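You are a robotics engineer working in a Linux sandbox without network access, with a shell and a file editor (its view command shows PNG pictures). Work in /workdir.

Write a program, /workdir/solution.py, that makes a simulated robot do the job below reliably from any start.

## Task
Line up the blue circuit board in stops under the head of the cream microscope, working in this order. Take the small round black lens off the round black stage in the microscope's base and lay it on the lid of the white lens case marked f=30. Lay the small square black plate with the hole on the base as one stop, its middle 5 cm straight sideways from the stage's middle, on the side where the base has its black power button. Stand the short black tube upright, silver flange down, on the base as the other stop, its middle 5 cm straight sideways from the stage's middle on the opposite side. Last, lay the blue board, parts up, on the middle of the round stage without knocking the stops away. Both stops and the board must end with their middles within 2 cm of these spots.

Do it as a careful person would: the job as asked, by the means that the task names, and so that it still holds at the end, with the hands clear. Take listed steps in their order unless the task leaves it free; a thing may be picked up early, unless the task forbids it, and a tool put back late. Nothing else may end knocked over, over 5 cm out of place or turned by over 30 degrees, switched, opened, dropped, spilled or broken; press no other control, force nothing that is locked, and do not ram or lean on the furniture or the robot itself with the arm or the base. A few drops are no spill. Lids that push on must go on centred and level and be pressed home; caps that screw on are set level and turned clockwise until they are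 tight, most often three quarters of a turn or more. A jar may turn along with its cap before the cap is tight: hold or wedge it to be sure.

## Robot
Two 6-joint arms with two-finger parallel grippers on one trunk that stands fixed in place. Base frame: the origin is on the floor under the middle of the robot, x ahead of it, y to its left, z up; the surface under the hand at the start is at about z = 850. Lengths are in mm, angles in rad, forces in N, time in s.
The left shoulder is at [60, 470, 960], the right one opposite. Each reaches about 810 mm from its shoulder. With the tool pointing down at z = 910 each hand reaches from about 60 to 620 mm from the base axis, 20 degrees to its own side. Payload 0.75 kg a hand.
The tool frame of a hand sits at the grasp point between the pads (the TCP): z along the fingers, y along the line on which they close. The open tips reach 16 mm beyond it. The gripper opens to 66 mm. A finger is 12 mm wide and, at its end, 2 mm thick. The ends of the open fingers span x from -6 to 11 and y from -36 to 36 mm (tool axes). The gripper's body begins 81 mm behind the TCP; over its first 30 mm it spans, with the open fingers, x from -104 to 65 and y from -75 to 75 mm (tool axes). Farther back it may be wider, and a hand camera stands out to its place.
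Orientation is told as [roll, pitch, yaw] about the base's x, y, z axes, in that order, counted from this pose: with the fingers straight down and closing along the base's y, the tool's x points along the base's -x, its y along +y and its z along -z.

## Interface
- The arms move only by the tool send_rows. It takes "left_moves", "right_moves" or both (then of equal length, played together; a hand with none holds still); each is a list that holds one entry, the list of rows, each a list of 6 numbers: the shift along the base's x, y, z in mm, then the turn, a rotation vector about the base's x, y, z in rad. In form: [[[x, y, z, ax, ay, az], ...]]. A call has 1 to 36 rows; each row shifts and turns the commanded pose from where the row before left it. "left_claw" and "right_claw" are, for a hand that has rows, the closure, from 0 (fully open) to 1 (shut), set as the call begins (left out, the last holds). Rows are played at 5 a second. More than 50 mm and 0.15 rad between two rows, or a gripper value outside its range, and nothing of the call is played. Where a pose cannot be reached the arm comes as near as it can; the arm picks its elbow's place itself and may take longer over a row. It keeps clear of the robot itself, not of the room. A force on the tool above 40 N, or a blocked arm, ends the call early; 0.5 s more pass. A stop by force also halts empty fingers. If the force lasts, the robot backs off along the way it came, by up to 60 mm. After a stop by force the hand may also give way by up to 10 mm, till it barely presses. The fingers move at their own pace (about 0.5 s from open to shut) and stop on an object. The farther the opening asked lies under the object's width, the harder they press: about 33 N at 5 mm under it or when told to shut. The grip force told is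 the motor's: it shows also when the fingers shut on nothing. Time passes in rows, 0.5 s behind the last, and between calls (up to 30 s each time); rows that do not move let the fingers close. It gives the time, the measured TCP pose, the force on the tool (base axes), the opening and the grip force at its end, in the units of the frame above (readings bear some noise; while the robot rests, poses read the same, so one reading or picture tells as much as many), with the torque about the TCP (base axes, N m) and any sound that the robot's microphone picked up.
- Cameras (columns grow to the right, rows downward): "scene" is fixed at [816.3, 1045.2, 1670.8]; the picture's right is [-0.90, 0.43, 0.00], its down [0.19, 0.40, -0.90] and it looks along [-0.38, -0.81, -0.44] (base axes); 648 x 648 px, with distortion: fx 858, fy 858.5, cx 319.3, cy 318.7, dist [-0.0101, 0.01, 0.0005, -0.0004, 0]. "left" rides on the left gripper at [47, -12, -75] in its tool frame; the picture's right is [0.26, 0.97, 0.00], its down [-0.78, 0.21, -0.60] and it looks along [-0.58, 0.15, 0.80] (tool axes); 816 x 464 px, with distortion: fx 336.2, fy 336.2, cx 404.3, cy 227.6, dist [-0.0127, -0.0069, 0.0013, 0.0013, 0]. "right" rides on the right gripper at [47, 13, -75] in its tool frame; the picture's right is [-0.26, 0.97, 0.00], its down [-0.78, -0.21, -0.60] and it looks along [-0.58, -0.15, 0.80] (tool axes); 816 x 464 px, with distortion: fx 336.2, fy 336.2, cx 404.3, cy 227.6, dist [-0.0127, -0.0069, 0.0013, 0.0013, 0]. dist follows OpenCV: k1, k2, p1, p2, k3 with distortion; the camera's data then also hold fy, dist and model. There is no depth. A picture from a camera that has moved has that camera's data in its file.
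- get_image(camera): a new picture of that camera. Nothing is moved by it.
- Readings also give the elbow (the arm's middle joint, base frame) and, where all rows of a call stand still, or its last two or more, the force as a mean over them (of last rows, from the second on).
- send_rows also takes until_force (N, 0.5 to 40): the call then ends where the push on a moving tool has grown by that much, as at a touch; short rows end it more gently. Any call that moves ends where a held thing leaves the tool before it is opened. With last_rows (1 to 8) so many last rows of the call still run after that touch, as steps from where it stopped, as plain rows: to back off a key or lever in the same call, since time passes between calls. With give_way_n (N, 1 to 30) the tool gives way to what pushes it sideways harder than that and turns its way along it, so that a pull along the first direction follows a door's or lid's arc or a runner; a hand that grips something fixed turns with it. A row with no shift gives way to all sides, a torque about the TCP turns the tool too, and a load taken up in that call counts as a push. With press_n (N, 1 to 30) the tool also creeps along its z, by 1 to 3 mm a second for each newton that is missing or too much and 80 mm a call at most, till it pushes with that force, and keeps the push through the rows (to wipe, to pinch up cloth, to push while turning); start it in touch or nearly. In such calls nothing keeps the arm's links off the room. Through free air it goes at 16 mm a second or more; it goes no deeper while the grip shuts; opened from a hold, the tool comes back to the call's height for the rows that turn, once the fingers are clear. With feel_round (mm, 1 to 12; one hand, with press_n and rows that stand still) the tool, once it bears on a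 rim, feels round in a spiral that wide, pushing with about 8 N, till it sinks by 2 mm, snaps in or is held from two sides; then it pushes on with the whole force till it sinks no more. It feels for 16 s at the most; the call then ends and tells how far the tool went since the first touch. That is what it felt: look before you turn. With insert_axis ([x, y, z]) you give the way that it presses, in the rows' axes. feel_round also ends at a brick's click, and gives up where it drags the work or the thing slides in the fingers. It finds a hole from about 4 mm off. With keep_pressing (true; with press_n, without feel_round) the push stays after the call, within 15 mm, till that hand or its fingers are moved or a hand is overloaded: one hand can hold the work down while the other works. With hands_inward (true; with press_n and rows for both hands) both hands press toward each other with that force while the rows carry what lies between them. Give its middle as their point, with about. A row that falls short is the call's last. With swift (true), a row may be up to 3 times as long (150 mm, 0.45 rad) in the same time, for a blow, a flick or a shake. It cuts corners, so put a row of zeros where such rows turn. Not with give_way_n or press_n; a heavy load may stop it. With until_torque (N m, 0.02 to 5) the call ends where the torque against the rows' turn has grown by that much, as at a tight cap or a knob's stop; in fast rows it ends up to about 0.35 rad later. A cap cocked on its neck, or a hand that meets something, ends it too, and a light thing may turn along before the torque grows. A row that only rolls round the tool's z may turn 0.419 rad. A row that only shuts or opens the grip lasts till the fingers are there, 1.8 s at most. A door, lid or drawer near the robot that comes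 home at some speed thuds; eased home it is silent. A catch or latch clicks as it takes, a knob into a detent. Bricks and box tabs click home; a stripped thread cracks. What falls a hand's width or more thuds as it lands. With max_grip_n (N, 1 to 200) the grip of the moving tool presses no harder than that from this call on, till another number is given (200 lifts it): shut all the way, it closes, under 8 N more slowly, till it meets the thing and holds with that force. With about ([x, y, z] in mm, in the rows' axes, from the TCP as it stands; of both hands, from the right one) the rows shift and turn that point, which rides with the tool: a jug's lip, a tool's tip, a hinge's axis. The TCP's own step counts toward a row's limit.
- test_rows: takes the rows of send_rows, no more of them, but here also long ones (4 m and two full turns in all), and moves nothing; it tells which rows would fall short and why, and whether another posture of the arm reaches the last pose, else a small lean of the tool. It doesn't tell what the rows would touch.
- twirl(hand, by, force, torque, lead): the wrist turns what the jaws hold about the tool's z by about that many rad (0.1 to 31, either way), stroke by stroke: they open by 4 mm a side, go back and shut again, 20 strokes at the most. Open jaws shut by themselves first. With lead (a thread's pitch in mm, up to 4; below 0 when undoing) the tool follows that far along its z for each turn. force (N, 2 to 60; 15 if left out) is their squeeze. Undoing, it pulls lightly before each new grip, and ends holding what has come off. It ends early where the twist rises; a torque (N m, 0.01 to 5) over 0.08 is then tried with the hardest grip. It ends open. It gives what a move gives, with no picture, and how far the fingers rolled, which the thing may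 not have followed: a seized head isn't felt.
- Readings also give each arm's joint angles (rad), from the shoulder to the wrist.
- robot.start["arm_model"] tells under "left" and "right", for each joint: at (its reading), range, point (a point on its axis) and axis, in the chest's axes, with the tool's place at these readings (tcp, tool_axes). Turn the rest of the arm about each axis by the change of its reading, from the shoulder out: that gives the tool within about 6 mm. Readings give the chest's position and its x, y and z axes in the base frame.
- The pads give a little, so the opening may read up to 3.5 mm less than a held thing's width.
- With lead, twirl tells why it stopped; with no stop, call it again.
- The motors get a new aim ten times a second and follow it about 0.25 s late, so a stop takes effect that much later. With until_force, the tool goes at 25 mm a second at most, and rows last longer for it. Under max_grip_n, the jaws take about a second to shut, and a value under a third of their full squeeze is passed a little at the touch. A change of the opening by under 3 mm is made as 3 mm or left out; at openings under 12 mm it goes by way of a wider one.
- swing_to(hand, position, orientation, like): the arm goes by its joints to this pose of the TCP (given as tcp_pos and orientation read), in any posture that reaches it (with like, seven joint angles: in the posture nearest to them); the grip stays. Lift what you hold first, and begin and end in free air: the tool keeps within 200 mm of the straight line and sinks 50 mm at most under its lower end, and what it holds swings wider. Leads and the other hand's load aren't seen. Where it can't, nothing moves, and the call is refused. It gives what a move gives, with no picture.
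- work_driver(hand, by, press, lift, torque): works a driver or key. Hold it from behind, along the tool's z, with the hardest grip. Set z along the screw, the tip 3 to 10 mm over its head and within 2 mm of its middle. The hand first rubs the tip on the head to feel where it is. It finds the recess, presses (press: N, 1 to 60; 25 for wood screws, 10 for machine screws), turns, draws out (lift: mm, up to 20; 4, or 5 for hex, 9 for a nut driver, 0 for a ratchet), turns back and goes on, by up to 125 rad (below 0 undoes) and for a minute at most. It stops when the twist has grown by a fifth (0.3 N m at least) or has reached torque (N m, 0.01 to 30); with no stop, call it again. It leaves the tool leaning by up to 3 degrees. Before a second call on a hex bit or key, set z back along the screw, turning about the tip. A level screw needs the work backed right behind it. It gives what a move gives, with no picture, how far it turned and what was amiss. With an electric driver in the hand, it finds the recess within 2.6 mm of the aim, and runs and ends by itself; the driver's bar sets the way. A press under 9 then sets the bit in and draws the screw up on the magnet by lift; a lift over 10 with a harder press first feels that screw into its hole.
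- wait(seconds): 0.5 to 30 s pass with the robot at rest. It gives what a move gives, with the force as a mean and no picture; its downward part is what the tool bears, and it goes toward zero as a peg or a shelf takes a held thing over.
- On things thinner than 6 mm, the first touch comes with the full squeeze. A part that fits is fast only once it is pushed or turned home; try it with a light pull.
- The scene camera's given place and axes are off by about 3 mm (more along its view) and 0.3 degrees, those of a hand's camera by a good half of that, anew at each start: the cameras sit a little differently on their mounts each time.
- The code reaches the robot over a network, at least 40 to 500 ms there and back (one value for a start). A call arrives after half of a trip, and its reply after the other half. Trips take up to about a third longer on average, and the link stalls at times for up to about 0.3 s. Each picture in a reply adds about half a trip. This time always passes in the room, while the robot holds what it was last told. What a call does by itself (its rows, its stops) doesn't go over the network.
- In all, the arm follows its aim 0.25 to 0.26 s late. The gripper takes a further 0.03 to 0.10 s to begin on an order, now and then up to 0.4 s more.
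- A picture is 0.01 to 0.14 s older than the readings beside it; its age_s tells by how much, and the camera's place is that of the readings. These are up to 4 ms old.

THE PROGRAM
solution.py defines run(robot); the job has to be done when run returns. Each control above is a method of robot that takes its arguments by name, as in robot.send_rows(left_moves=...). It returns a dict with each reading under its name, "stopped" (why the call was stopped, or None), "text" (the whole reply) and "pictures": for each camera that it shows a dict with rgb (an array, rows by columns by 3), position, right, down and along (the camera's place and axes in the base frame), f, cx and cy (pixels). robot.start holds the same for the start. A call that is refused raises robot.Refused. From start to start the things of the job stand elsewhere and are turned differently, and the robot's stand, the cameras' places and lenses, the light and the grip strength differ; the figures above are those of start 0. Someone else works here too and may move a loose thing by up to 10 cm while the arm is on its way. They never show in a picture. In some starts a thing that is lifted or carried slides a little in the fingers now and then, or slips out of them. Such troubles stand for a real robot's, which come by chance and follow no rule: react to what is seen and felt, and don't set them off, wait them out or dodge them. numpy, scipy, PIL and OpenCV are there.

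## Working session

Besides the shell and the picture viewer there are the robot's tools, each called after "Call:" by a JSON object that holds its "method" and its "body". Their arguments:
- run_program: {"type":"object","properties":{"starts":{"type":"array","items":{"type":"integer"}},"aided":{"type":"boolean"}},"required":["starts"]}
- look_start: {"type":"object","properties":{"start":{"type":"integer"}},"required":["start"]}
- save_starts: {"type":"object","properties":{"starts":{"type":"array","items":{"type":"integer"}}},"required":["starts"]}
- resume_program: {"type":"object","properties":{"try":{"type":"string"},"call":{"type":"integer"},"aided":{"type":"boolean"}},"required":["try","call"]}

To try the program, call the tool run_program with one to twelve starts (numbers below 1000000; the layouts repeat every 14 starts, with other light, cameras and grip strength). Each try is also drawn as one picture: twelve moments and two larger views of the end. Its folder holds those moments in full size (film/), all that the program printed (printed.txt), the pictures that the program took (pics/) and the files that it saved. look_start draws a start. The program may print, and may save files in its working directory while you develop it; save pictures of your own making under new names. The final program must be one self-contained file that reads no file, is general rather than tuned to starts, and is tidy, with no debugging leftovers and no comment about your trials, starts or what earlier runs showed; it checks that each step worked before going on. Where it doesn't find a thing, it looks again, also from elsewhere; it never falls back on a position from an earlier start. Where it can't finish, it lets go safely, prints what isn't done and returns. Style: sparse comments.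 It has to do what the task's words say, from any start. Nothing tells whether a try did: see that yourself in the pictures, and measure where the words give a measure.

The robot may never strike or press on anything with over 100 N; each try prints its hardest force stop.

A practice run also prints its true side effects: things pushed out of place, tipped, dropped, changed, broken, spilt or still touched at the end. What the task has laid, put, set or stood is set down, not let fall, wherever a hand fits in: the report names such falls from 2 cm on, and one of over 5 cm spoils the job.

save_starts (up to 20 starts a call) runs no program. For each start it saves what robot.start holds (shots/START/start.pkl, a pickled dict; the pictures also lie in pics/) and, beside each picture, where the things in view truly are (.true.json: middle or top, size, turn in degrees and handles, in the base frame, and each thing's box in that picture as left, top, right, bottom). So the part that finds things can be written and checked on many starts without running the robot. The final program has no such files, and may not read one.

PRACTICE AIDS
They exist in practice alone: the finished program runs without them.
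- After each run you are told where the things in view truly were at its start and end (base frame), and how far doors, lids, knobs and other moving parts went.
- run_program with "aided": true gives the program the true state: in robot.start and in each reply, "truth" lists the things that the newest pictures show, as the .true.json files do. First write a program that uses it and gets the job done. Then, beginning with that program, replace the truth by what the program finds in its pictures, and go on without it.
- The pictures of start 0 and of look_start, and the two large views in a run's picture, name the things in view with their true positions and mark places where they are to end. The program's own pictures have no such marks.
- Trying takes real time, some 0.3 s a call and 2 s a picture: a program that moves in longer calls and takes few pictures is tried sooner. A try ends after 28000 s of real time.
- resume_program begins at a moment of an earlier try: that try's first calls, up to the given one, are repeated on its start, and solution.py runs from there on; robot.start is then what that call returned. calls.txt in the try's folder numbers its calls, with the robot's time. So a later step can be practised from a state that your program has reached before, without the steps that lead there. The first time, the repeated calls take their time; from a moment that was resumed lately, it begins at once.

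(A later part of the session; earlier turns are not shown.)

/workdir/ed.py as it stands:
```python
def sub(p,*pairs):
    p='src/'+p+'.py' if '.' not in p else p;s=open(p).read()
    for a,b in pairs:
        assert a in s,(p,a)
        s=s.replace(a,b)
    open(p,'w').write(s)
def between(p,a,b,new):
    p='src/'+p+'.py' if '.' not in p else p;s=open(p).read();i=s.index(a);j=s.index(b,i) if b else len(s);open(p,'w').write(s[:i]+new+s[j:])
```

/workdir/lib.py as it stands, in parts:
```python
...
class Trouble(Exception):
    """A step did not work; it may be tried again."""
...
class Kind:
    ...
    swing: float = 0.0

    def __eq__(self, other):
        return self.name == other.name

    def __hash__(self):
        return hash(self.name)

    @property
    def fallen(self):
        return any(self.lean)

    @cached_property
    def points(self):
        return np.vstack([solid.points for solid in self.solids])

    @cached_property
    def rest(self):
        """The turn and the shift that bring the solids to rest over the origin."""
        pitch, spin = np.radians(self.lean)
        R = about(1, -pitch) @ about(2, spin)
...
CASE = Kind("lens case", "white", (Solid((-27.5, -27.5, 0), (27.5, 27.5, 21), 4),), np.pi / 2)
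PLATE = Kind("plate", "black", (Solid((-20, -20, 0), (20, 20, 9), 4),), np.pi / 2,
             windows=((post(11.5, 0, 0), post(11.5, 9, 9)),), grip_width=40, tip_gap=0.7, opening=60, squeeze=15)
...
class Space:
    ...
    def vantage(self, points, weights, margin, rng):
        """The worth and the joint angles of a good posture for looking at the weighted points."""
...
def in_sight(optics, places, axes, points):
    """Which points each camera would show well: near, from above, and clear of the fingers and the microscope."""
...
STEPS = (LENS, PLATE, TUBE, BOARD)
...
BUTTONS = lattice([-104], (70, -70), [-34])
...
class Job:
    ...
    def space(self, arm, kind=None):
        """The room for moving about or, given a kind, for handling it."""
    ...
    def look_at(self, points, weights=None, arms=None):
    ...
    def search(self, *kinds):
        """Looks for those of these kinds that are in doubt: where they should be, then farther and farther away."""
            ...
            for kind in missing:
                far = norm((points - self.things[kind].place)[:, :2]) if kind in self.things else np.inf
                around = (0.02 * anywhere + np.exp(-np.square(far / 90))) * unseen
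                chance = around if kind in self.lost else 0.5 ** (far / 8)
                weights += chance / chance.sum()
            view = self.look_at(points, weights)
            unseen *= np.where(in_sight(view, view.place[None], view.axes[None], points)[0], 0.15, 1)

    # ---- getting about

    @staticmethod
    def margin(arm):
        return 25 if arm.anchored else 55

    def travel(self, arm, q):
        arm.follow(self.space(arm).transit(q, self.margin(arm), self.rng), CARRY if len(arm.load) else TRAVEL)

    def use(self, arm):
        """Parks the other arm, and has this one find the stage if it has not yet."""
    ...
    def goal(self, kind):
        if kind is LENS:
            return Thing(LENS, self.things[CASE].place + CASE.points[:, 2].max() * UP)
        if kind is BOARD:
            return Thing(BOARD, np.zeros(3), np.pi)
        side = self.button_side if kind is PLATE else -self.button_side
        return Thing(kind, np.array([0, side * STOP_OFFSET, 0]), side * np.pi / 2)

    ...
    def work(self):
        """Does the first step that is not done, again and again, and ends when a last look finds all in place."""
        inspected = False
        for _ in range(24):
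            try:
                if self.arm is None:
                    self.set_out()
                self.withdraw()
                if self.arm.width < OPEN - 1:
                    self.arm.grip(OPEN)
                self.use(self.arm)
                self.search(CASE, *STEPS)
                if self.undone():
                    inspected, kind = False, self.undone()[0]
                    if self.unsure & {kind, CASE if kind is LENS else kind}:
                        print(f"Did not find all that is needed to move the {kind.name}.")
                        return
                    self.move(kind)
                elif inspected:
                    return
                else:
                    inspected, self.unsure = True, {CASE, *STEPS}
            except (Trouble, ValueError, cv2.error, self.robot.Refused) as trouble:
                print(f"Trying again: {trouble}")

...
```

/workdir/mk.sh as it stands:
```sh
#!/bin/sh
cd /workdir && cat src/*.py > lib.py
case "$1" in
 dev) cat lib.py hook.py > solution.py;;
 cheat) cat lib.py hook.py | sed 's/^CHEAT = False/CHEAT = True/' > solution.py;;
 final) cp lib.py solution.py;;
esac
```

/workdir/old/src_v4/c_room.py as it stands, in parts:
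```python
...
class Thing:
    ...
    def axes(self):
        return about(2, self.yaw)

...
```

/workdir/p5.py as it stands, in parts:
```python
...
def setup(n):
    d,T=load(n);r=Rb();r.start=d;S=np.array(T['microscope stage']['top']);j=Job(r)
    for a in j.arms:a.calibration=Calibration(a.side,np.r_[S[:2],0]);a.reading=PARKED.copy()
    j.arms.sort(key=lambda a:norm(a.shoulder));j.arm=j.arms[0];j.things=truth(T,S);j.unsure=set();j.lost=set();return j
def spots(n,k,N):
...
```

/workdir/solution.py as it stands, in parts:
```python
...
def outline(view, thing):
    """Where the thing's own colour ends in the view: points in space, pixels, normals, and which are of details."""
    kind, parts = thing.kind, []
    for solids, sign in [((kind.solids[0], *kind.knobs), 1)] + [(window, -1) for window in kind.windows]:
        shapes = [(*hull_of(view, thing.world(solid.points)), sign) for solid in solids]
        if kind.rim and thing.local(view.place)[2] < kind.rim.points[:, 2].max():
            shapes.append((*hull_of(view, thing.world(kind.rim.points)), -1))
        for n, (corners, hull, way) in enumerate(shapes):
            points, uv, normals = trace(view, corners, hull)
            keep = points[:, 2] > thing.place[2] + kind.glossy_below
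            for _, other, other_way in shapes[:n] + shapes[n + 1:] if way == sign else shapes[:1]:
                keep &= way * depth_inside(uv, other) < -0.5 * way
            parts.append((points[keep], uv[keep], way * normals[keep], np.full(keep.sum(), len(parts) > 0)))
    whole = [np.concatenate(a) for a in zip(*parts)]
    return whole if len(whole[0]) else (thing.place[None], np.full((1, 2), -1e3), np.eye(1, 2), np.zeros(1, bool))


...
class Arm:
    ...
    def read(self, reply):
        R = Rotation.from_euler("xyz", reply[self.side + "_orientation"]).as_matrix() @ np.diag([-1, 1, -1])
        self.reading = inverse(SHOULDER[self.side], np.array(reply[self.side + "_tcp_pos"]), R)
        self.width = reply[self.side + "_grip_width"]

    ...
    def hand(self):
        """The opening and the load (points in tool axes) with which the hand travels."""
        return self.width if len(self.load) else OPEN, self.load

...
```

View /workdir/v/a.png

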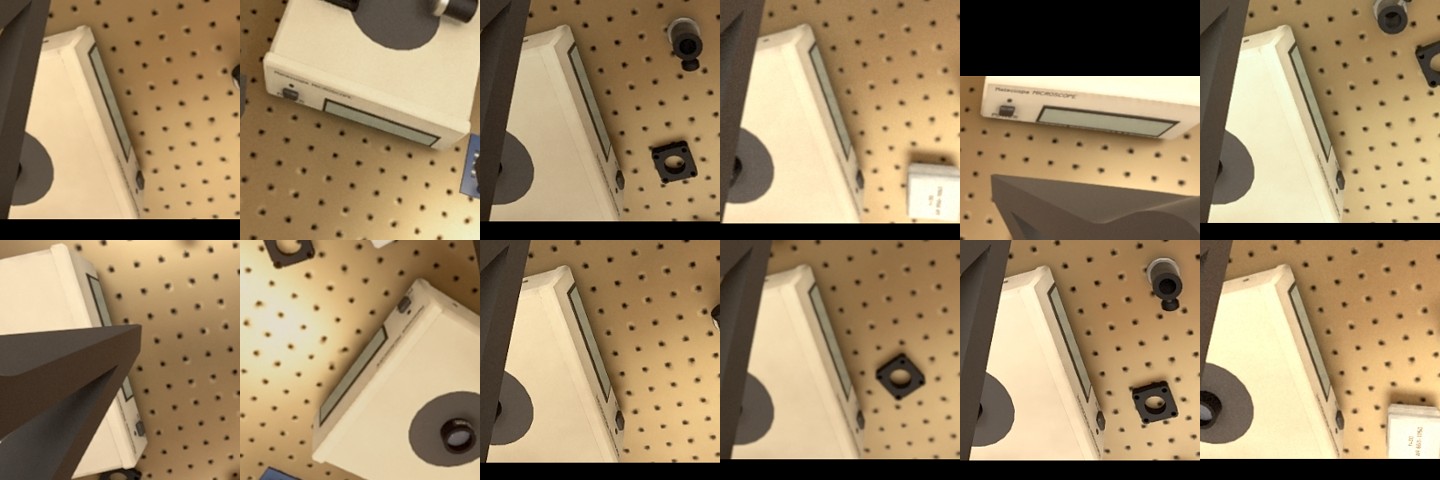

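```bash
cd /workdir && export OMP_NUM_THREADS=1 OPENBLAS_NUM_THREADS=1 && python - <<'E'
from ed import *
sub('j_job',('''    # ---- getting about
''','''    def find_button(self):
        for _ in range(6):
            if abs(self.button_clue) > 0.5:
                return
            self.look_at(BUTTONS)
        raise Trouble("did not find the power button")

    # ---- getting about
'''),('''    @property
    def button_side(self):
        return -1.0 if self.button_clue < -0.5 else 1.0

''',''),('''        side = self.button_side if kind is PLATE else -self.button_side
''','''        side = np.sign(self.button_clue) * (1 if kind == PLATE else -1)
'''),('''                self.use(self.arm)
                self.search(CASE, *STEPS)
''','''                self.use(self.arm)
                self.find_button()
                self.search(CASE, *STEPS)
'''))
E
sed -n 62,110p fake.py; grep -n " is LENS\| is PLATE\| is TUBE\| is BOARD\| is CASE\|is not CASE\|is not LENS" src/*.py | cut -c1-150
```

```text
def flook(job,doubted=()):
    a=job.arm;R=job.robot;R.t+=1;R.looks+=1;v=a.optics;v.place,v.axes=a.calibration.camera(a.reading);job.unsure.update(doubted)
    a.calibration.records+=[(0,0,0)]
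    for k,t in R.T.items():
        if R.held and R.held[0] is k:continue
        vis=lambda t:v.shows(outline(v,t)[1],v.clear_of([u.points for u in UPPER_WORKS]+[BASE.points]*int(t.place[2]<-1))).mean()
        if vis(t)>.55 and norm(t.place-v.place)<450:
            o=job.things.get(k);job.note(t if o is None else replace(t,yaw=o.yaw+wrap(t.yaw-o.yaw,k.period or 1e-6)))
        elif k in job.things and vis(job.things[k])>.85 and norm(job.things[k].place-t.place)>15:job.lose(k)
    return v
Job.look=flook
Job.find_stage=lambda j:np.r_[j.robot.S[:2],0]
Slack.expect=lambda s,q,w:np.zeros(6)
_p=Job.plan
def plan(j,k):
    j.robot.job=j;j.target=k;p=_p(j,k);j.robot.merits.append(round(p.merit));return p
Job.plan=plan;Job.target=None
def one(n,seed,pm=0,ps=0,pf=0):
    R=Fake(n,seed,pm,ps,pf);R.looks=0;R.merits=[];R.job=Job;out=io.StringIO();t0=time.time()
    with contextlib.redirect_stdout(out):
        try:run(R)
        except Exception:print(' '.join(traceback.format_exc().split())[-260:])
    T=R.T;ok=norm(T[LENS].place-T[CASE].place-21*UP)<11 and norm(T[PLATE].place-[0,50,0])<10 and norm(T[TUBE].place+[0,50,0])<10 and norm(T[BOARD].place)<12
    return ok,R,out.getvalue(),time.time()-t0
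if __name__=='__main__':
    a,b=map(int,sys.argv[1:3]);pr=[float(x) for x in sys.argv[3:6]];quiet=len(sys.argv)>6;good=0
    for seed in range(a,b):
        ok,R,out,dt=one(seed%14,seed,*pr);good+=ok
        odd=R.worst[0]<1 or any(e[:4] in('FALL','LIMI') for e in R.ev)
        if not(quiet and ok and not odd):
            L=[l for l in out.split('\n') if l and 'lens is on' not in l and 'was stopped' not in l and 'Not done' not in l]
            print(seed,seed%14,'ok' if ok else 'FAIL',f't{R.t:.0f} looks{R.looks} cpu{dt:.0f} gap{R.worst[0]:.1f} {R.worst[1]}',R.merits[:9],' '.join(R.order),R.ev[:5],list(dict.fromkeys(L))[:8])
    print(good,'of',b-a)
src/i_plan.py:229:    if kind is PLATE:
src/i_plan.py:231:    if kind is TUBE:
src/i_plan.py:239:    if kind is PLATE:
src/i_plan.py:241:    if kind is TUBE:
src/i_plan.py:243:    if kind is BOARD:
src/j_job.py:45:        if kind is not CASE:
src/j_job.py:47:        if kind is LENS and CASE not in self.lost:
src/j_job.py:227:        if kind is LENS:
src/j_job.py:229:        if kind is BOARD:
src/j_job.py:236:        if kind not in self.things or self.lost & {kind, CASE if kind is LENS else kind}:
src/j_job.py:367:                onto_case = kind is LENS and not plan.goal.on_table
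src/j_job.py:425:                    if self.unsure & {kind, CASE if kind is LENS else kind}:
```

```bash
cd /workdir && export OMP_NUM_THREADS=1 OPENBLAS_NUM_THREADS=1 && python - <<'E'
from ed import *
sub('fake.py',('''    a.calibration.records+=[(0,0,0)]
''','''    a.calibration.records+=[(0,0,0)];job.button_clue+=in_sight(v,v.place[None],v.axes[None],BUTTONS).all()
'''))
sub('p5.py',('j.lost=set();return j','j.lost=set();j.button_clue=1;return j'))
E
./mk.sh dev
cat > bt2.py <<'E'
from p5 import *
for n in range(14):
    j=setup(n);o=[]
    for a in j.arms:
        o.append([round(j.space(a).vantage(BUTTONS,np.ones(2),25,np.random.default_rng(s))[0],1) for s in range(4)])
    print(n,np.array(o).tolist())
E
python bt2.py; (python fake.py 0 20 0.3 0.1 0.01 q > v/f1.txt & python fake.py 20 40 0.3 0.1 0.01 q > v/f2.txt; wait; cat v/f1.txt v/f2.txt | cut -c1-330)
```

```text
0 [[1.0, 1.0, 1.0, 1.0], [0.4, 0.4, 0.4, 0.4]]
1 [[1.0, 1.0, 1.0, 1.0], [-inf, -inf, -inf, -inf]]
2 [[1.0, 1.0, 1.0, 1.0], [-inf, -inf, -inf, -inf]]
3 [[1.0, 1.0, 1.0, 1.0], [0.9, 1.0, 0.9, 0.5]]
4 [[1.0, 1.0, 1.0, 1.0], [1.0, 1.0, 1.0, 0.9]]
5 [[1.0, 1.0, 1.0, 1.0], [0.4, 0.9, 0.4, -0.1]]
6 [[1.0, 1.0, 1.0, 1.0], [-inf, -inf, -inf, -inf]]
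7 [[1.0, 1.0, 1.0, 0.9], [1.0, 1.0, 1.0, 1.0]]
8 [[1.0, 1.0, 1.0, 1.0], [-inf, -inf, -inf, -inf]]
9 [[1.0, 1.0, 1.0, 0.9], [1.0, 1.0, 1.0, 1.0]]
10 [[1.0, 1.0, 1.0, 1.0], [0.9, 0.9, 0.9, 0.9]]
11 [[1.0, 1.0, 1.0, 1.0], [1.0, 1.0, 1.0, 0.9]]
12 [[1.0, 1.0, 1.0, 1.0], [-inf, -inf, -inf, -inf]]
13 [[1.0, 1.0, 1.0, 1.0], [-inf, -0.1, -inf, 0.4]]
Still running in the background as job /tmp/bash_jobs.1000/55348710084b (pid 7969).
```

```bash
cd /workdir; cat /tmp/bash_jobs.1000/55348710084b/rc 2>/dev/null; ps aux | grep fake.py | head -3; cat v/f1.txt v/f2.txt | cut -c1-330
```

```text
0
agent     8002  0.0  0.0   4320  2660 ?        S    02:20   0:00 grep fake.py
0 0 FAIL t833 looks83 cpu25 gap4.1 tube@217 [8, 4, 10, 12, 5, 12, 10, 10, 10] lensr later ['stop7', 'moved lens case [-89.  178.7 -62. ] 84', 'slip lens [-138.4  169.   -62. ]', 'slip lens [-139.5  209.1  -62. ]', 'slip lens [-169.4  194.7  -62. ]'] []
1 1 FAIL t893 looks80 cpu27 gap3.7 lens case@90 [8, 12, 12, 12, 12, 12, 12, 8, 8] lensr later ['slip lens [-186.4  107.1  -62. ]', 'slip lens [-169.6  118.4  -62. ]', 'stop29', 'slip lens [-153.6  132.7  -62. ]', 'slip lens [-172.6  136.4  -62. ]'] []
2 2 ok t626 looks61 cpu18 gap0.0 tube@151 [8, 12, 12, 12, 12, 12, 12, 12, 12] lensr later tuber oardr ['moved lens [14.8 55.5  0. ] -166', 'moved lens case [-12.2 209.5 -62. ] 135', 'slip lens [-133.7  128.6  -62. ]', 'slip lens [-53.6 249.  -62. ]', 'stop37'] []
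3 3 FAIL t884 looks80 cpu31 gap-2.8 tube@252 [3, 8, 5, 12, 12, 12, 9, 9, 5] lensr lensl later tuber ['moved lens [-65.6   8.4   0. ] 169', 'moved lens case [-25.  181.2 -62. ] 80', 'slip lens [-133.9   24.2  -62. ]', 'slip lens [-132.7  196.3  -62. ]', 'slip lens [-91.4 237.  -62. ]'] []
4 4 FAIL t903 looks75 cpu45 gap-2.1 works@289 [8, 12, 12, 12, 12, 12, 12, 2, 3] lensl ['slip lens [-139.4  279.3  -62. ]', 'slip lens [-156.5  218.6  -62. ]', 'slip lens [-140.4  227.4  -62. ]', 'slip lens [-126.8  187.6  -62. ]', 'slip lens [-139.4  256.3  -62. ]'] []
5 5 FAIL t873 looks77 cpu24 gap2.4 works@289 [8, 12, 12, 12, 12, 12, 11, 12, 12] lensr ['slip lens [-14.8  26.1   0. ]', 'stop23', 'slip lens [-24.5  47.6   0. ]', 'slip lens [-247.6  181.4  -62. ]', 'slip lens [-241.7  197.5  -62. ]'] []
7 7 FAIL t911 looks81 cpu54 gap11.5 works@14 [8, 12, 12, 12, 12, 12, 4, 12, 12] lensl ['stop2', 'slip lens [-17.4  -5.8   0. ]', 'stop28', 'slip lens [-45.   22.2   0. ]', 'slip lens [-235.8  162.8  -62. ]'] []
8 8 FAIL t865 looks78 cpu24 gap0.1 tube@278 [8, 12, 12, 5, 12, 10, 12, 3, 11] lensr later ['slip lens [-47.9   6.3   0. ]', 'slip lens [-182.2   71.9  -62. ]', 'slip lens [-262.9  178.8  -62. ]', 'slip lens [-266.  134.  -62.]', 'slip lens [-272.3  177.5  -62. ]'] []
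9 9 FAIL t834 looks75 cpu22 gap1.3 tube@239 [8, 8, 12, 12, 11, 12, 10, 10, 12] lensl latel ['stop8', 'moved lens case [-187.9  172.4  -62. ] 46', 'slip lens [-75.4  42.4   0. ]', 'slip lens [-153.7   22.2  -62. ]', 'slip lens [-232.8  118.1  -62. ]'] []
10 10 FAIL t955 looks84 cpu59 gap-1.8 tube@103 [8, 12, 12, 12, 6, 12, 5, 9, 5] lensl latel tubel tubel ['moved lens case [-174.7  230.1  -62. ] 20', 'slip lens [-255.   235.4  -62. ]', 'slip lens [-231.   203.5  -62. ]', 'slip lens [-252.5  230.8  -62. ]', 'slip plate [-172.8  -21.5  -62. ]'] ['Trying again: the fingers did not 
11 11 FAIL t314 looks40 cpu293 gap10.3 tube@74 [8, 12, 3, 11, 11, 5]  ['moved lens [ -4.8 -65.6   0. ] 178', 'slip lens [-127.3  -48.8  -62. ]', 'slip lens [-143.1  -25.2  -62. ]', 'slip lens [-179.8  -30.1  -62. ]', 'slip lens [-252.    86.2  -62. ]'] ['Trying again: found no way to move the lens']
12 12 FAIL t745 looks66 cpu21 gap9.6 lens case@157 [8, 12, 12, 12, 12, 12, 9, 12, 12] lensl ['stop6', 'moved lens [61.4 13.1  0. ] 179', 'slip lens [13.5 52.5  0. ]', 'slip lens [-80.1  39.5   0. ]', 'slip lens [-89.1  36.9   0. ]'] []
13 13 FAIL t923 looks74 cpu28 gap6.6 lens case@215 [8, 12, 12, 4, 7, 3, 12, 7, 6] lensl ['stop3', 'slip lens [-14.   30.5   0. ]', 'slip lens [-160.2   67.1  -62. ]', 'slip lens [-176.1   87.3  -62. ]', 'slip lens [-189.1   90.4  -62. ]'] []
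14 0 FAIL t915 looks85 cpu21 gap8.8 tube@197 [8, 12, 12, 12, 12, 12, 12, 12, 12] lensr ['slip lens [-34.1  -3.    0. ]', 'slip lens [-81.6  10.8   0. ]', 'slip lens [-49.5  12.1   0. ]', 'slip lens [-74.9  -3.2   0. ]', 'slip lens [-170.7  -15.8  -62. ]'] []
16 2 FAIL t965 looks81 cpu21 gap8.0 lens case@119 [8, 12, 12, 11, 12, 6, 12, 12, 9] lensr lensr ['slip lens [-67.2 -32.4   0. ]', 'stop29', 'slip lens [-135.    58.1  -62. ]', 'moved plate [-151.3  202.9  -62. ] 18', 'slip plate [-178.9  205.4  -62. ]'] []
17 3 FAIL t779 looks70 cpu49 gap7.1 tube@231 [3, 12, 12, 12, 3, 12, 9, 2, 7] lensl latel ['moved lens case [-41.5 195.  -62. ] 73', 'slip lens [-121.5  169.4  -62. ]', 'stop26', 'slip lens [-105.4  224.1  -62. ]', 'slip lens [-28.  239.9 -62. ]'] ['Trying again: found no way to move the plate']
18 4 FAIL t910 looks77 cpu21 gap6.2 tube@146 [8, 12, 12, 12, 12, 12, 12, 12, 12] lensl ['slip lens [-17.6  29.9   0. ]', 'slip lens [-47.7  36.3   0. ]', 'slip lens [-160.3  214.   -62. ]', 'stop47', 'slip lens [-121.6  202.   -62. ]'] []
19 5 FAIL t899 looks80 cpu30 gap0.1 tube@285 [8, 12, 12, 12, 12, 12, 11, 10, 12] lensr later ['slip lens [ -5.6 -11.8   0. ]', 'slip lens [-51.5   4.6   0. ]', 'slip lens [-53.4  27.5   0. ]', 'slip lens [-72.1  51.4   0. ]', 'slip lens [-73.9  37.6   0. ]'] []
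3 of 20
20 6 FAIL t836 looks68 cpu29 gap3.7 lens case@77 [8, 6, 6, 12, 4, 5, 6, 11, 7] lensr ['moved lens [44.5 25.1  0. ] 159', 'stop10', 'slip lens [-75.9  52.4   0. ]', 'slip lens [-204.4   76.9  -62. ]', 'slip lens [-189.8   70.7  -62. ]'] []
21 7 FAIL t960 looks80 cpu27 gap8.4 tube@204 [8, 12, 12, 12, 12, 12, 12, 12, 12] lensl latel ['slip lens [-38.3  -3.2   0. ]', 'slip lens [-34.8  -0.3   0. ]', 'slip lens [-31.1   7.3   0. ]', 'slip lens [-70.3  -8.2   0. ]', 'slip lens [-60.  -19.3   0. ]'] []
22 8 FAIL t966 looks86 cpu41 gap9.5 lens case@264 [8, 12, 12, 4, 12, 12, 12, 5, 12] lensr ['slip lens [-15.  -26.3   0. ]', 'slip lens [-35.7 -63.1   0. ]', 'moved lens case [-224.2  196.9  -62. ] 115', 'slip lens [-234.7   19.6  -62. ]', 'slip lens [-257.6   46.3  -62. ]'] []
23 9 FAIL t929 looks85 cpu27 gap4.4 lens case@81 [8, 12, 12, 12, 12, 9, 6, 12, 12] lensl ['slip lens [-29.7 -18.4   0. ]', 'slip lens [-192.7  237.7  -62. ]', 'slip lens [-176.   237.7  -62. ]', 'slip lens [-144.7  137.2  -62. ]', 'slip lens [-124.9  106.2  -62. ]'] []
24 10 FAIL t872 looks77 cpu35 gap4.1 lens case@118 [8, 12, 12, 12, 12, 12, 12, 12, 12] lensl ['slip lens [-18.3 -29.3   0. ]', 'slip lens [-86.1 -13.5   0. ]', 'slip lens [-169.4  -19.4  -62. ]', 'slip lens [-188.6    7.9  -62. ]', 'slip lens [-226.3   57.7  -62. ]'] []
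25 11 FAIL t889 looks74 cpu26 gap7.2 lens@139 [8, 12, 12, 12, 3, 4, 7, 12, 10] lensr ['moved lens [-74.1  58.1   0. ] 176', 'moved lens case [-225.2   97.4  -62. ] 163', 'slip lens [-78.3  33.6   0. ]', 'slip lens [-70.6  54.3   0. ]', 'slip lens [-127.6   58.9  -62. ]'] []
26 12 ok t903 looks78 cpu38 gap-3.8 works@250 [8, 12, 12, 12, 3, 12, 12, 10, 12] lensl latel oardl ['slip lens [-84.7 -23.    0. ]', 'slip lens [-147.4    0.7  -62. ]', 'moved lens case [-224.   124.1  -62. ] -75', 'slip lens [-254.3  255.9  -62. ]', 'slip lens [-266.9  101.7  -62. ]'] []
27 13 FAIL t912 looks82 cpu37 gap4.2 lens case@98 [8, 12, 12, 12, 12, 12, 12, 12, 4] lensl latel tubel ['slip lens [-18.8  -3.5   0. ]', 'slip lens [-68.5   9.    0. ]', 'slip lens [-66.8  25.5   0. ]', 'slip lens [-151.9   57.7  -62. ]', 'slip lens [-204.8  189.7  -62. ]'] []
30 2 FAIL t903 looks81 cpu30 gap7.0 tube@194 [8, 12, 12, 6, 12, 12, 12, 12, 12] lensr later tuber ['moved lens [ 34.5 -64.1   0. ] 178', 'moved plate [-133.5  106.   -62. ] 16', 'slip plate [-59.9  62.9   0. ]', 'slip plate [-36.6  64.6   0. ]', 'slip plate [-61.4  29.7   0. ]'] []
31 3 FAIL t973 looks80 cpu36 gap-3.0 works@269 [3, 12, 12, 12, 12, 7, 12, 12, 1] lensl later ['moved lens case [-76.9 208.7 -62. ] 67', 'slip lens [-73.1  72.5   0. ]', 'slip lens [-110.6  284.3  -62. ]', 'slip lens [-156.3  262.   -62. ]', 'slip lens [-129.2  166.1  -62. ]'] []
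32 4 FAIL t989 looks86 cpu26 gap2.9 tube@311 [8, 12, 12, 12, 12, 12, 12, 4, 12] lensl latel ['moved lens [-90.2  26.2   0. ] -172', 'stop15', 'slip lens [-35.3 303.  -62. ]', 'slip lens [-134.5  211.5  -62. ]', 'slip lens [-137.9  228.9  -62. ]'] []
33 5 FAIL t944 looks81 cpu42 gap6.2 lens case@274 [8, 12, 3, 12, 5, 10, 12, 11, 12]  ['slip lens [-41.6  33.5   0. ]', 'slip lens [-147.4   40.1  -62. ]', 'slip lens [-160.5   13.7  -62. ]', 'slip lens [-139.3   32.9  -62. ]', 'slip lens [-204.8  101.8  -62. ]'] []
34 6 FAIL t910 looks77 cpu22 gap1.3 tube@259 [8, 12, 12, 12, 11, 11, 11, 12, 12] lensr later ['moved lens [26.2 79.   0. ] 165', 'slip lens [-18.3  50.    0. ]', 'slip lens [-81.6  30.8   0. ]', 'moved plate [-184.7  206.7  -62. ] 128', 'slip plate [-183.8  240.   -62. ]'] []
35 7 FAIL t937 looks81 cpu24 gap-1.7 tube@305 [8, 12, 12, 10, 8, 11, 11, 11, 11] lensl latel latel tuber ['stop1', 'stop9', 'slip lens [-17.7  26.8   0. ]', 'slip lens [-146.9   52.5  -62. ]', 'slip plate [-207.     7.4  -62. ]'] []
36 8 FAIL t957 looks85 cpu26 gap10.3 works@39 [8, 12, 12, 3, 12, 12, 12, 12, 9] lensr later later tuber ['moved lens [ 9.  48.8  0. ] 157', 'slip lens [-2.1 31.9  0. ]', 'slip lens [-128.    41.9  -62. ]', 'slip lens [-283.6  142.9  -62. ]', 'slip lens [-267.6  154.2  -62. ]'] []
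37 9 FAIL t879 looks77 cpu61 gap6.1 lens case@196 [8, 12, 12, 12, 12, 12, 8, 2, 4] lensl ['slip lens [-21.7   3.    0. ]', 'slip lens [-30.5 -10.    0. ]', 'slip lens [-89.8  10.2   0. ]', 'slip lens [-83.6  28.3   0. ]', 'slip lens [-80.1  41.5   0. ]'] []
38 10 FAIL t968 looks83 cpu43 gap2.0 tube@246 [8, 9, 9, 8, 12, 12, 12, 9, 12] lensl lensl latel ['moved lens case [-130.5  206.3  -62. ] 6', 'slip lens [-183.1  203.4  -62. ]', 'stop25', 'slip lens [-180.9  191.5  -62. ]', 'slip lens [-217.   270.6  -62. ]'] []
39 11 FAIL t919 looks76 cpu61 gap5.3 lens case@80 [8, 11, 1, 8, 8, 10, 12, 12, 12] lensl latel ['slip lens [-136.9   61.1  -62. ]', 'slip lens [-219.7   61.5  -62. ]', 'slip lens [-209.7   75.9  -62. ]', 'slip lens [-209.9   60.9  -62. ]', 'slip lens [-161.7   66.2  -62. ]'] []
3 of 20
```

```bash
cd /workdir && export OMP_NUM_THREADS=1 OPENBLAS_NUM_THREADS=1 && grep -n "s.ps\|s.pf\|s.pm" fake.py | cut -c1-170; (timeout 560 python fake.py 0 20 0.3 0.004 0.01 q > v/f1.txt & timeout 560 python fake.py 20 40 0.3 0.004 0.01 q > v/f2.txt; wait; cat v/f1.txt v/f2.txt | cut -c1-420)
```

```text
11:    def __init__(s,n,seed,pm,ps,pf):
14:        s.w={c:66. for c in SIDE};s.held=None;s.ps,s.pf=ps,pf;s.worst=(99,'');s.order=[]
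45:        stop_at=s.rng.integers(len(rows)) if s.rng.random()<s.pf else -1
54:                if norm(r[:3])>5 and s.rng.random()<s.ps and (t:=s.free(kk,s.T[kk].place,40)):
80:    R=Fake(n,seed,pm,ps,pf);R.looks=0;R.merits=[];R.job=Job;out=io.StringIO();t0=time.time()
10 10 ok t323 looks31 cpu7 gap0.7 lens case@16 [8, 6, 5, 9, 5] lensl latel tubel oardl ['moved lens case [-174.7  230.1  -62. ] 20', 'moved tube [-109.9 -200.3  -62. ] -65'] []
20 of 20
22 8 ok t254 looks32 cpu4 gap-3.7 lens case@17 [8, 4, 3, 12, 9] lensr later tuber oardr ['moved lens case [-268.9  162.8  -62. ] 167', 'moved plate [-248.4   12.5  -62. ] -84'] []
20 of 20
```

```bash
cd /workdir && export OMP_NUM_THREADS=1 OPENBLAS_NUM_THREADS=1 && ./mk.sh final && awk 'length>120{print FILENAME": "FNR": "length}' src/*.py; python -m pyflakes solution.py 2>&1 | head; python - <<'E'
import ast,re,collections
s=open('solution.py').read();t=ast.parse(s);w=collections.Counter(re.findall(r'[A-Za-z_]\w*',s))
names=set()
for n in ast.walk(t):
    if isinstance(n,(ast.FunctionDef,ast.ClassDef)):names.add(n.name)
    elif isinstance(n,ast.Name) and isinstance(n.ctx,ast.Store):names.add(n.id)
    elif isinstance(n,ast.Attribute) and isinstance(n.ctx,ast.Store):names.add(n.attr)
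    elif isinstance(n,ast.arg):names.add(n.arg)
    elif isinstance(n,ast.alias):names.add(n.name)
print([n for n in names if w[n]<2]);print(len(s.split('\n')))
E
grep -n "#" solution.py | cut -c1-140; sed -n '/^class Kind/,/^class Thing/p' solution.py
```

```text
src/c_room.py: 18: 122
python3.13: No module named pyflakes
['numpy', '__eq__', 'other_way', '__hash__']
1746
32:# ---------------------------------------------------------------- geometry
108:# ---------------------------------------------------------------- arm and hand
193:# ---------------------------------------------------------------- the bench and the things
271:# A lying tube is taken by its flange, and the hand swings over to stand it up.
304:# ---------------------------------------------------------------- pictures
684:# ---------------------------------------------------------------- knowing and moving an arm
943:# ---------------------------------------------------------------- planning
1289:# ---------------------------------------------------------------- the job
1307:    # ---- what is where
1454:    # ---- getting about
1512:    # ---- moving a thing
1693:    # ---- the steps in their order
class Kind:
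    """A thing's shape and grip for one way of resting. Kinds of the same name count as equal.

    The first solid is the body. Knobs have its colour too; a rim, or what shows within all outlines of a window, has not.
    """
    name: str
    colour: str
    solids: tuple
    period: float
    knobs: tuple = ()
    windows: tuple = ()
    rim: Solid = None
    glossy_below: float = -1.0
    lean: tuple = (0.0, 0.0)
    grip_at: tuple = (0.0, 0.0, 0.0)
    grip_width: float = 0.0
    tip_gap: float = 0.0
    opening: float = OPEN
    squeeze: float = 200.0
    slide: float = 0.0
    swing: float = 0.0

    def __eq__(self, other):
        return self.name == other.name

    def __hash__(self):
        return hash(self.name)

    @property
    def fallen(self):
        return any(self.lean)

    @cached_property
    def points(self):
        return np.vstack([solid.points for solid in self.solids])

    @cached_property
    def rest(self):
        """The turn and the shift that bring the solids to rest over the origin."""
        pitch, spin = np.radians(self.lean)
        R = about(1, -pitch) @ about(2, spin)
        return R, -np.r_[R[:2] @ self.solids[0].middle, (self.points @ R[2]).min()]

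    @property
    def middle(self):
        return self.rest[0] @ self.solids[0].middle + self.rest[1]


SCREW, FLANGE = Solid((18, -7, 21), (24.5, 7, 35), 7, axis=0), post(15.5, 0, 8)
CAN, SOCKET = post(6, 2, 15, x=25), post(4, 2, 8, x=-25)
CHIPS = [Solid((-12, 0, 2), (-1, 8, 3.6))] + [Solid((x - 1.5, -15, 2), (x + 1.5, -9, 3.3)) for x in (-11, -1, 9)]

LENS = Kind("lens", "black", (post(14.5, 0, 13),), 0, windows=((post(12, 13, 13), post(11.5, 6, 6)),),
            grip_width=29, tip_gap=1.1, opening=52, squeeze=15)
CASE = Kind("lens case", "white", (Solid((-27.5, -27.5, 0), (27.5, 27.5, 21), 4),), np.pi / 2)
PLATE = Kind("plate", "black", (Solid((-20, -20, 0), (20, 20, 9), 4),), np.pi / 2,
             windows=((post(11.5, 0, 0), post(11.5, 9, 9)),), grip_width=40, tip_gap=0.7, opening=60, squeeze=15)
TUBE = Kind("tube", "black", (post(12.5, 8, 38), SCREW, FLANGE), 2 * np.pi, knobs=(SCREW,), glossy_below=14,
            grip_width=25, tip_gap=10, opening=58, slide=12)
BOARD = Kind("board", "blue", (Solid((-35, -22.5, 0), (35, 22.5, 2)), CAN, SOCKET), 2 * np.pi,
             windows=tuple((part,) for part in (post(6, 14.5, 14.5, x=25), SOCKET, *CHIPS)),
             grip_at=(25, 0, 0), grip_width=12, tip_gap=3, opening=34, squeeze=11)
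STAGE = Kind("stage", "black", (post(STAGE_RADIUS, 0, 0),), 0)

# A lying tube is taken by its flange, and the hand swings over to stand it up.
LYING_TUBE = replace(TUBE, lean=(96, 0), rim=FLANGE, glossy_below=-1, grip_at=(0, 0, 4), grip_width=31, tip_gap=8,
                     opening=62, slide=0)
RIGHTED_TUBE = replace(LYING_TUBE, lean=(0, 0), tip_gap=1, swing=np.radians(-96))
ROLLED = [replace(LYING_TUBE, lean=(96, spin)) for spin in range(-108, 109, 18)]


@dataclass(frozen=True, eq=False)
class Thing:
```

```bash
cd /workdir && export OMP_NUM_THREADS=1 OPENBLAS_NUM_THREADS=1 && python - <<'E'
from ed import *
sub('c_room',('''    The first solid is the body. Knobs have its colour too; a rim, or what shows within all outlines of a window, has not.
''','''    The first solid is the body. Knobs have its colour too; a rim has not, nor what shows within a window's outlines.
    Lean is the pitch and the spin in degrees, slide the room left below it when held, swing an extra tilt of the hand.
'''))
sub('f_find',('for _, other, other_way in shapes','for _, other, _ in shapes'))
E
./mk.sh final && awk 'length>120{print FILENAME": "FNR": "length}' solution.py; python -c "import solution" && python fake.py 0 2 0 0 0 q; rm -rf old/src_v6; cp -r src old/src_v6; grep -n "open(\|pickle\|truth\|import " solution.py
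```

```text
2 of 2
7:from dataclasses import dataclass, replace
8:from functools import cached_property
9:from itertools import product
11:import cv2
12:import numpy as np
13:from scipy.ndimage import gaussian_filter1d
14:from scipy.optimize import least_squares
15:from scipy.sparse.csgraph import dijkstra
16:from scipy.spatial import cKDTree
17:from scipy.spatial.transform import Rotation
```

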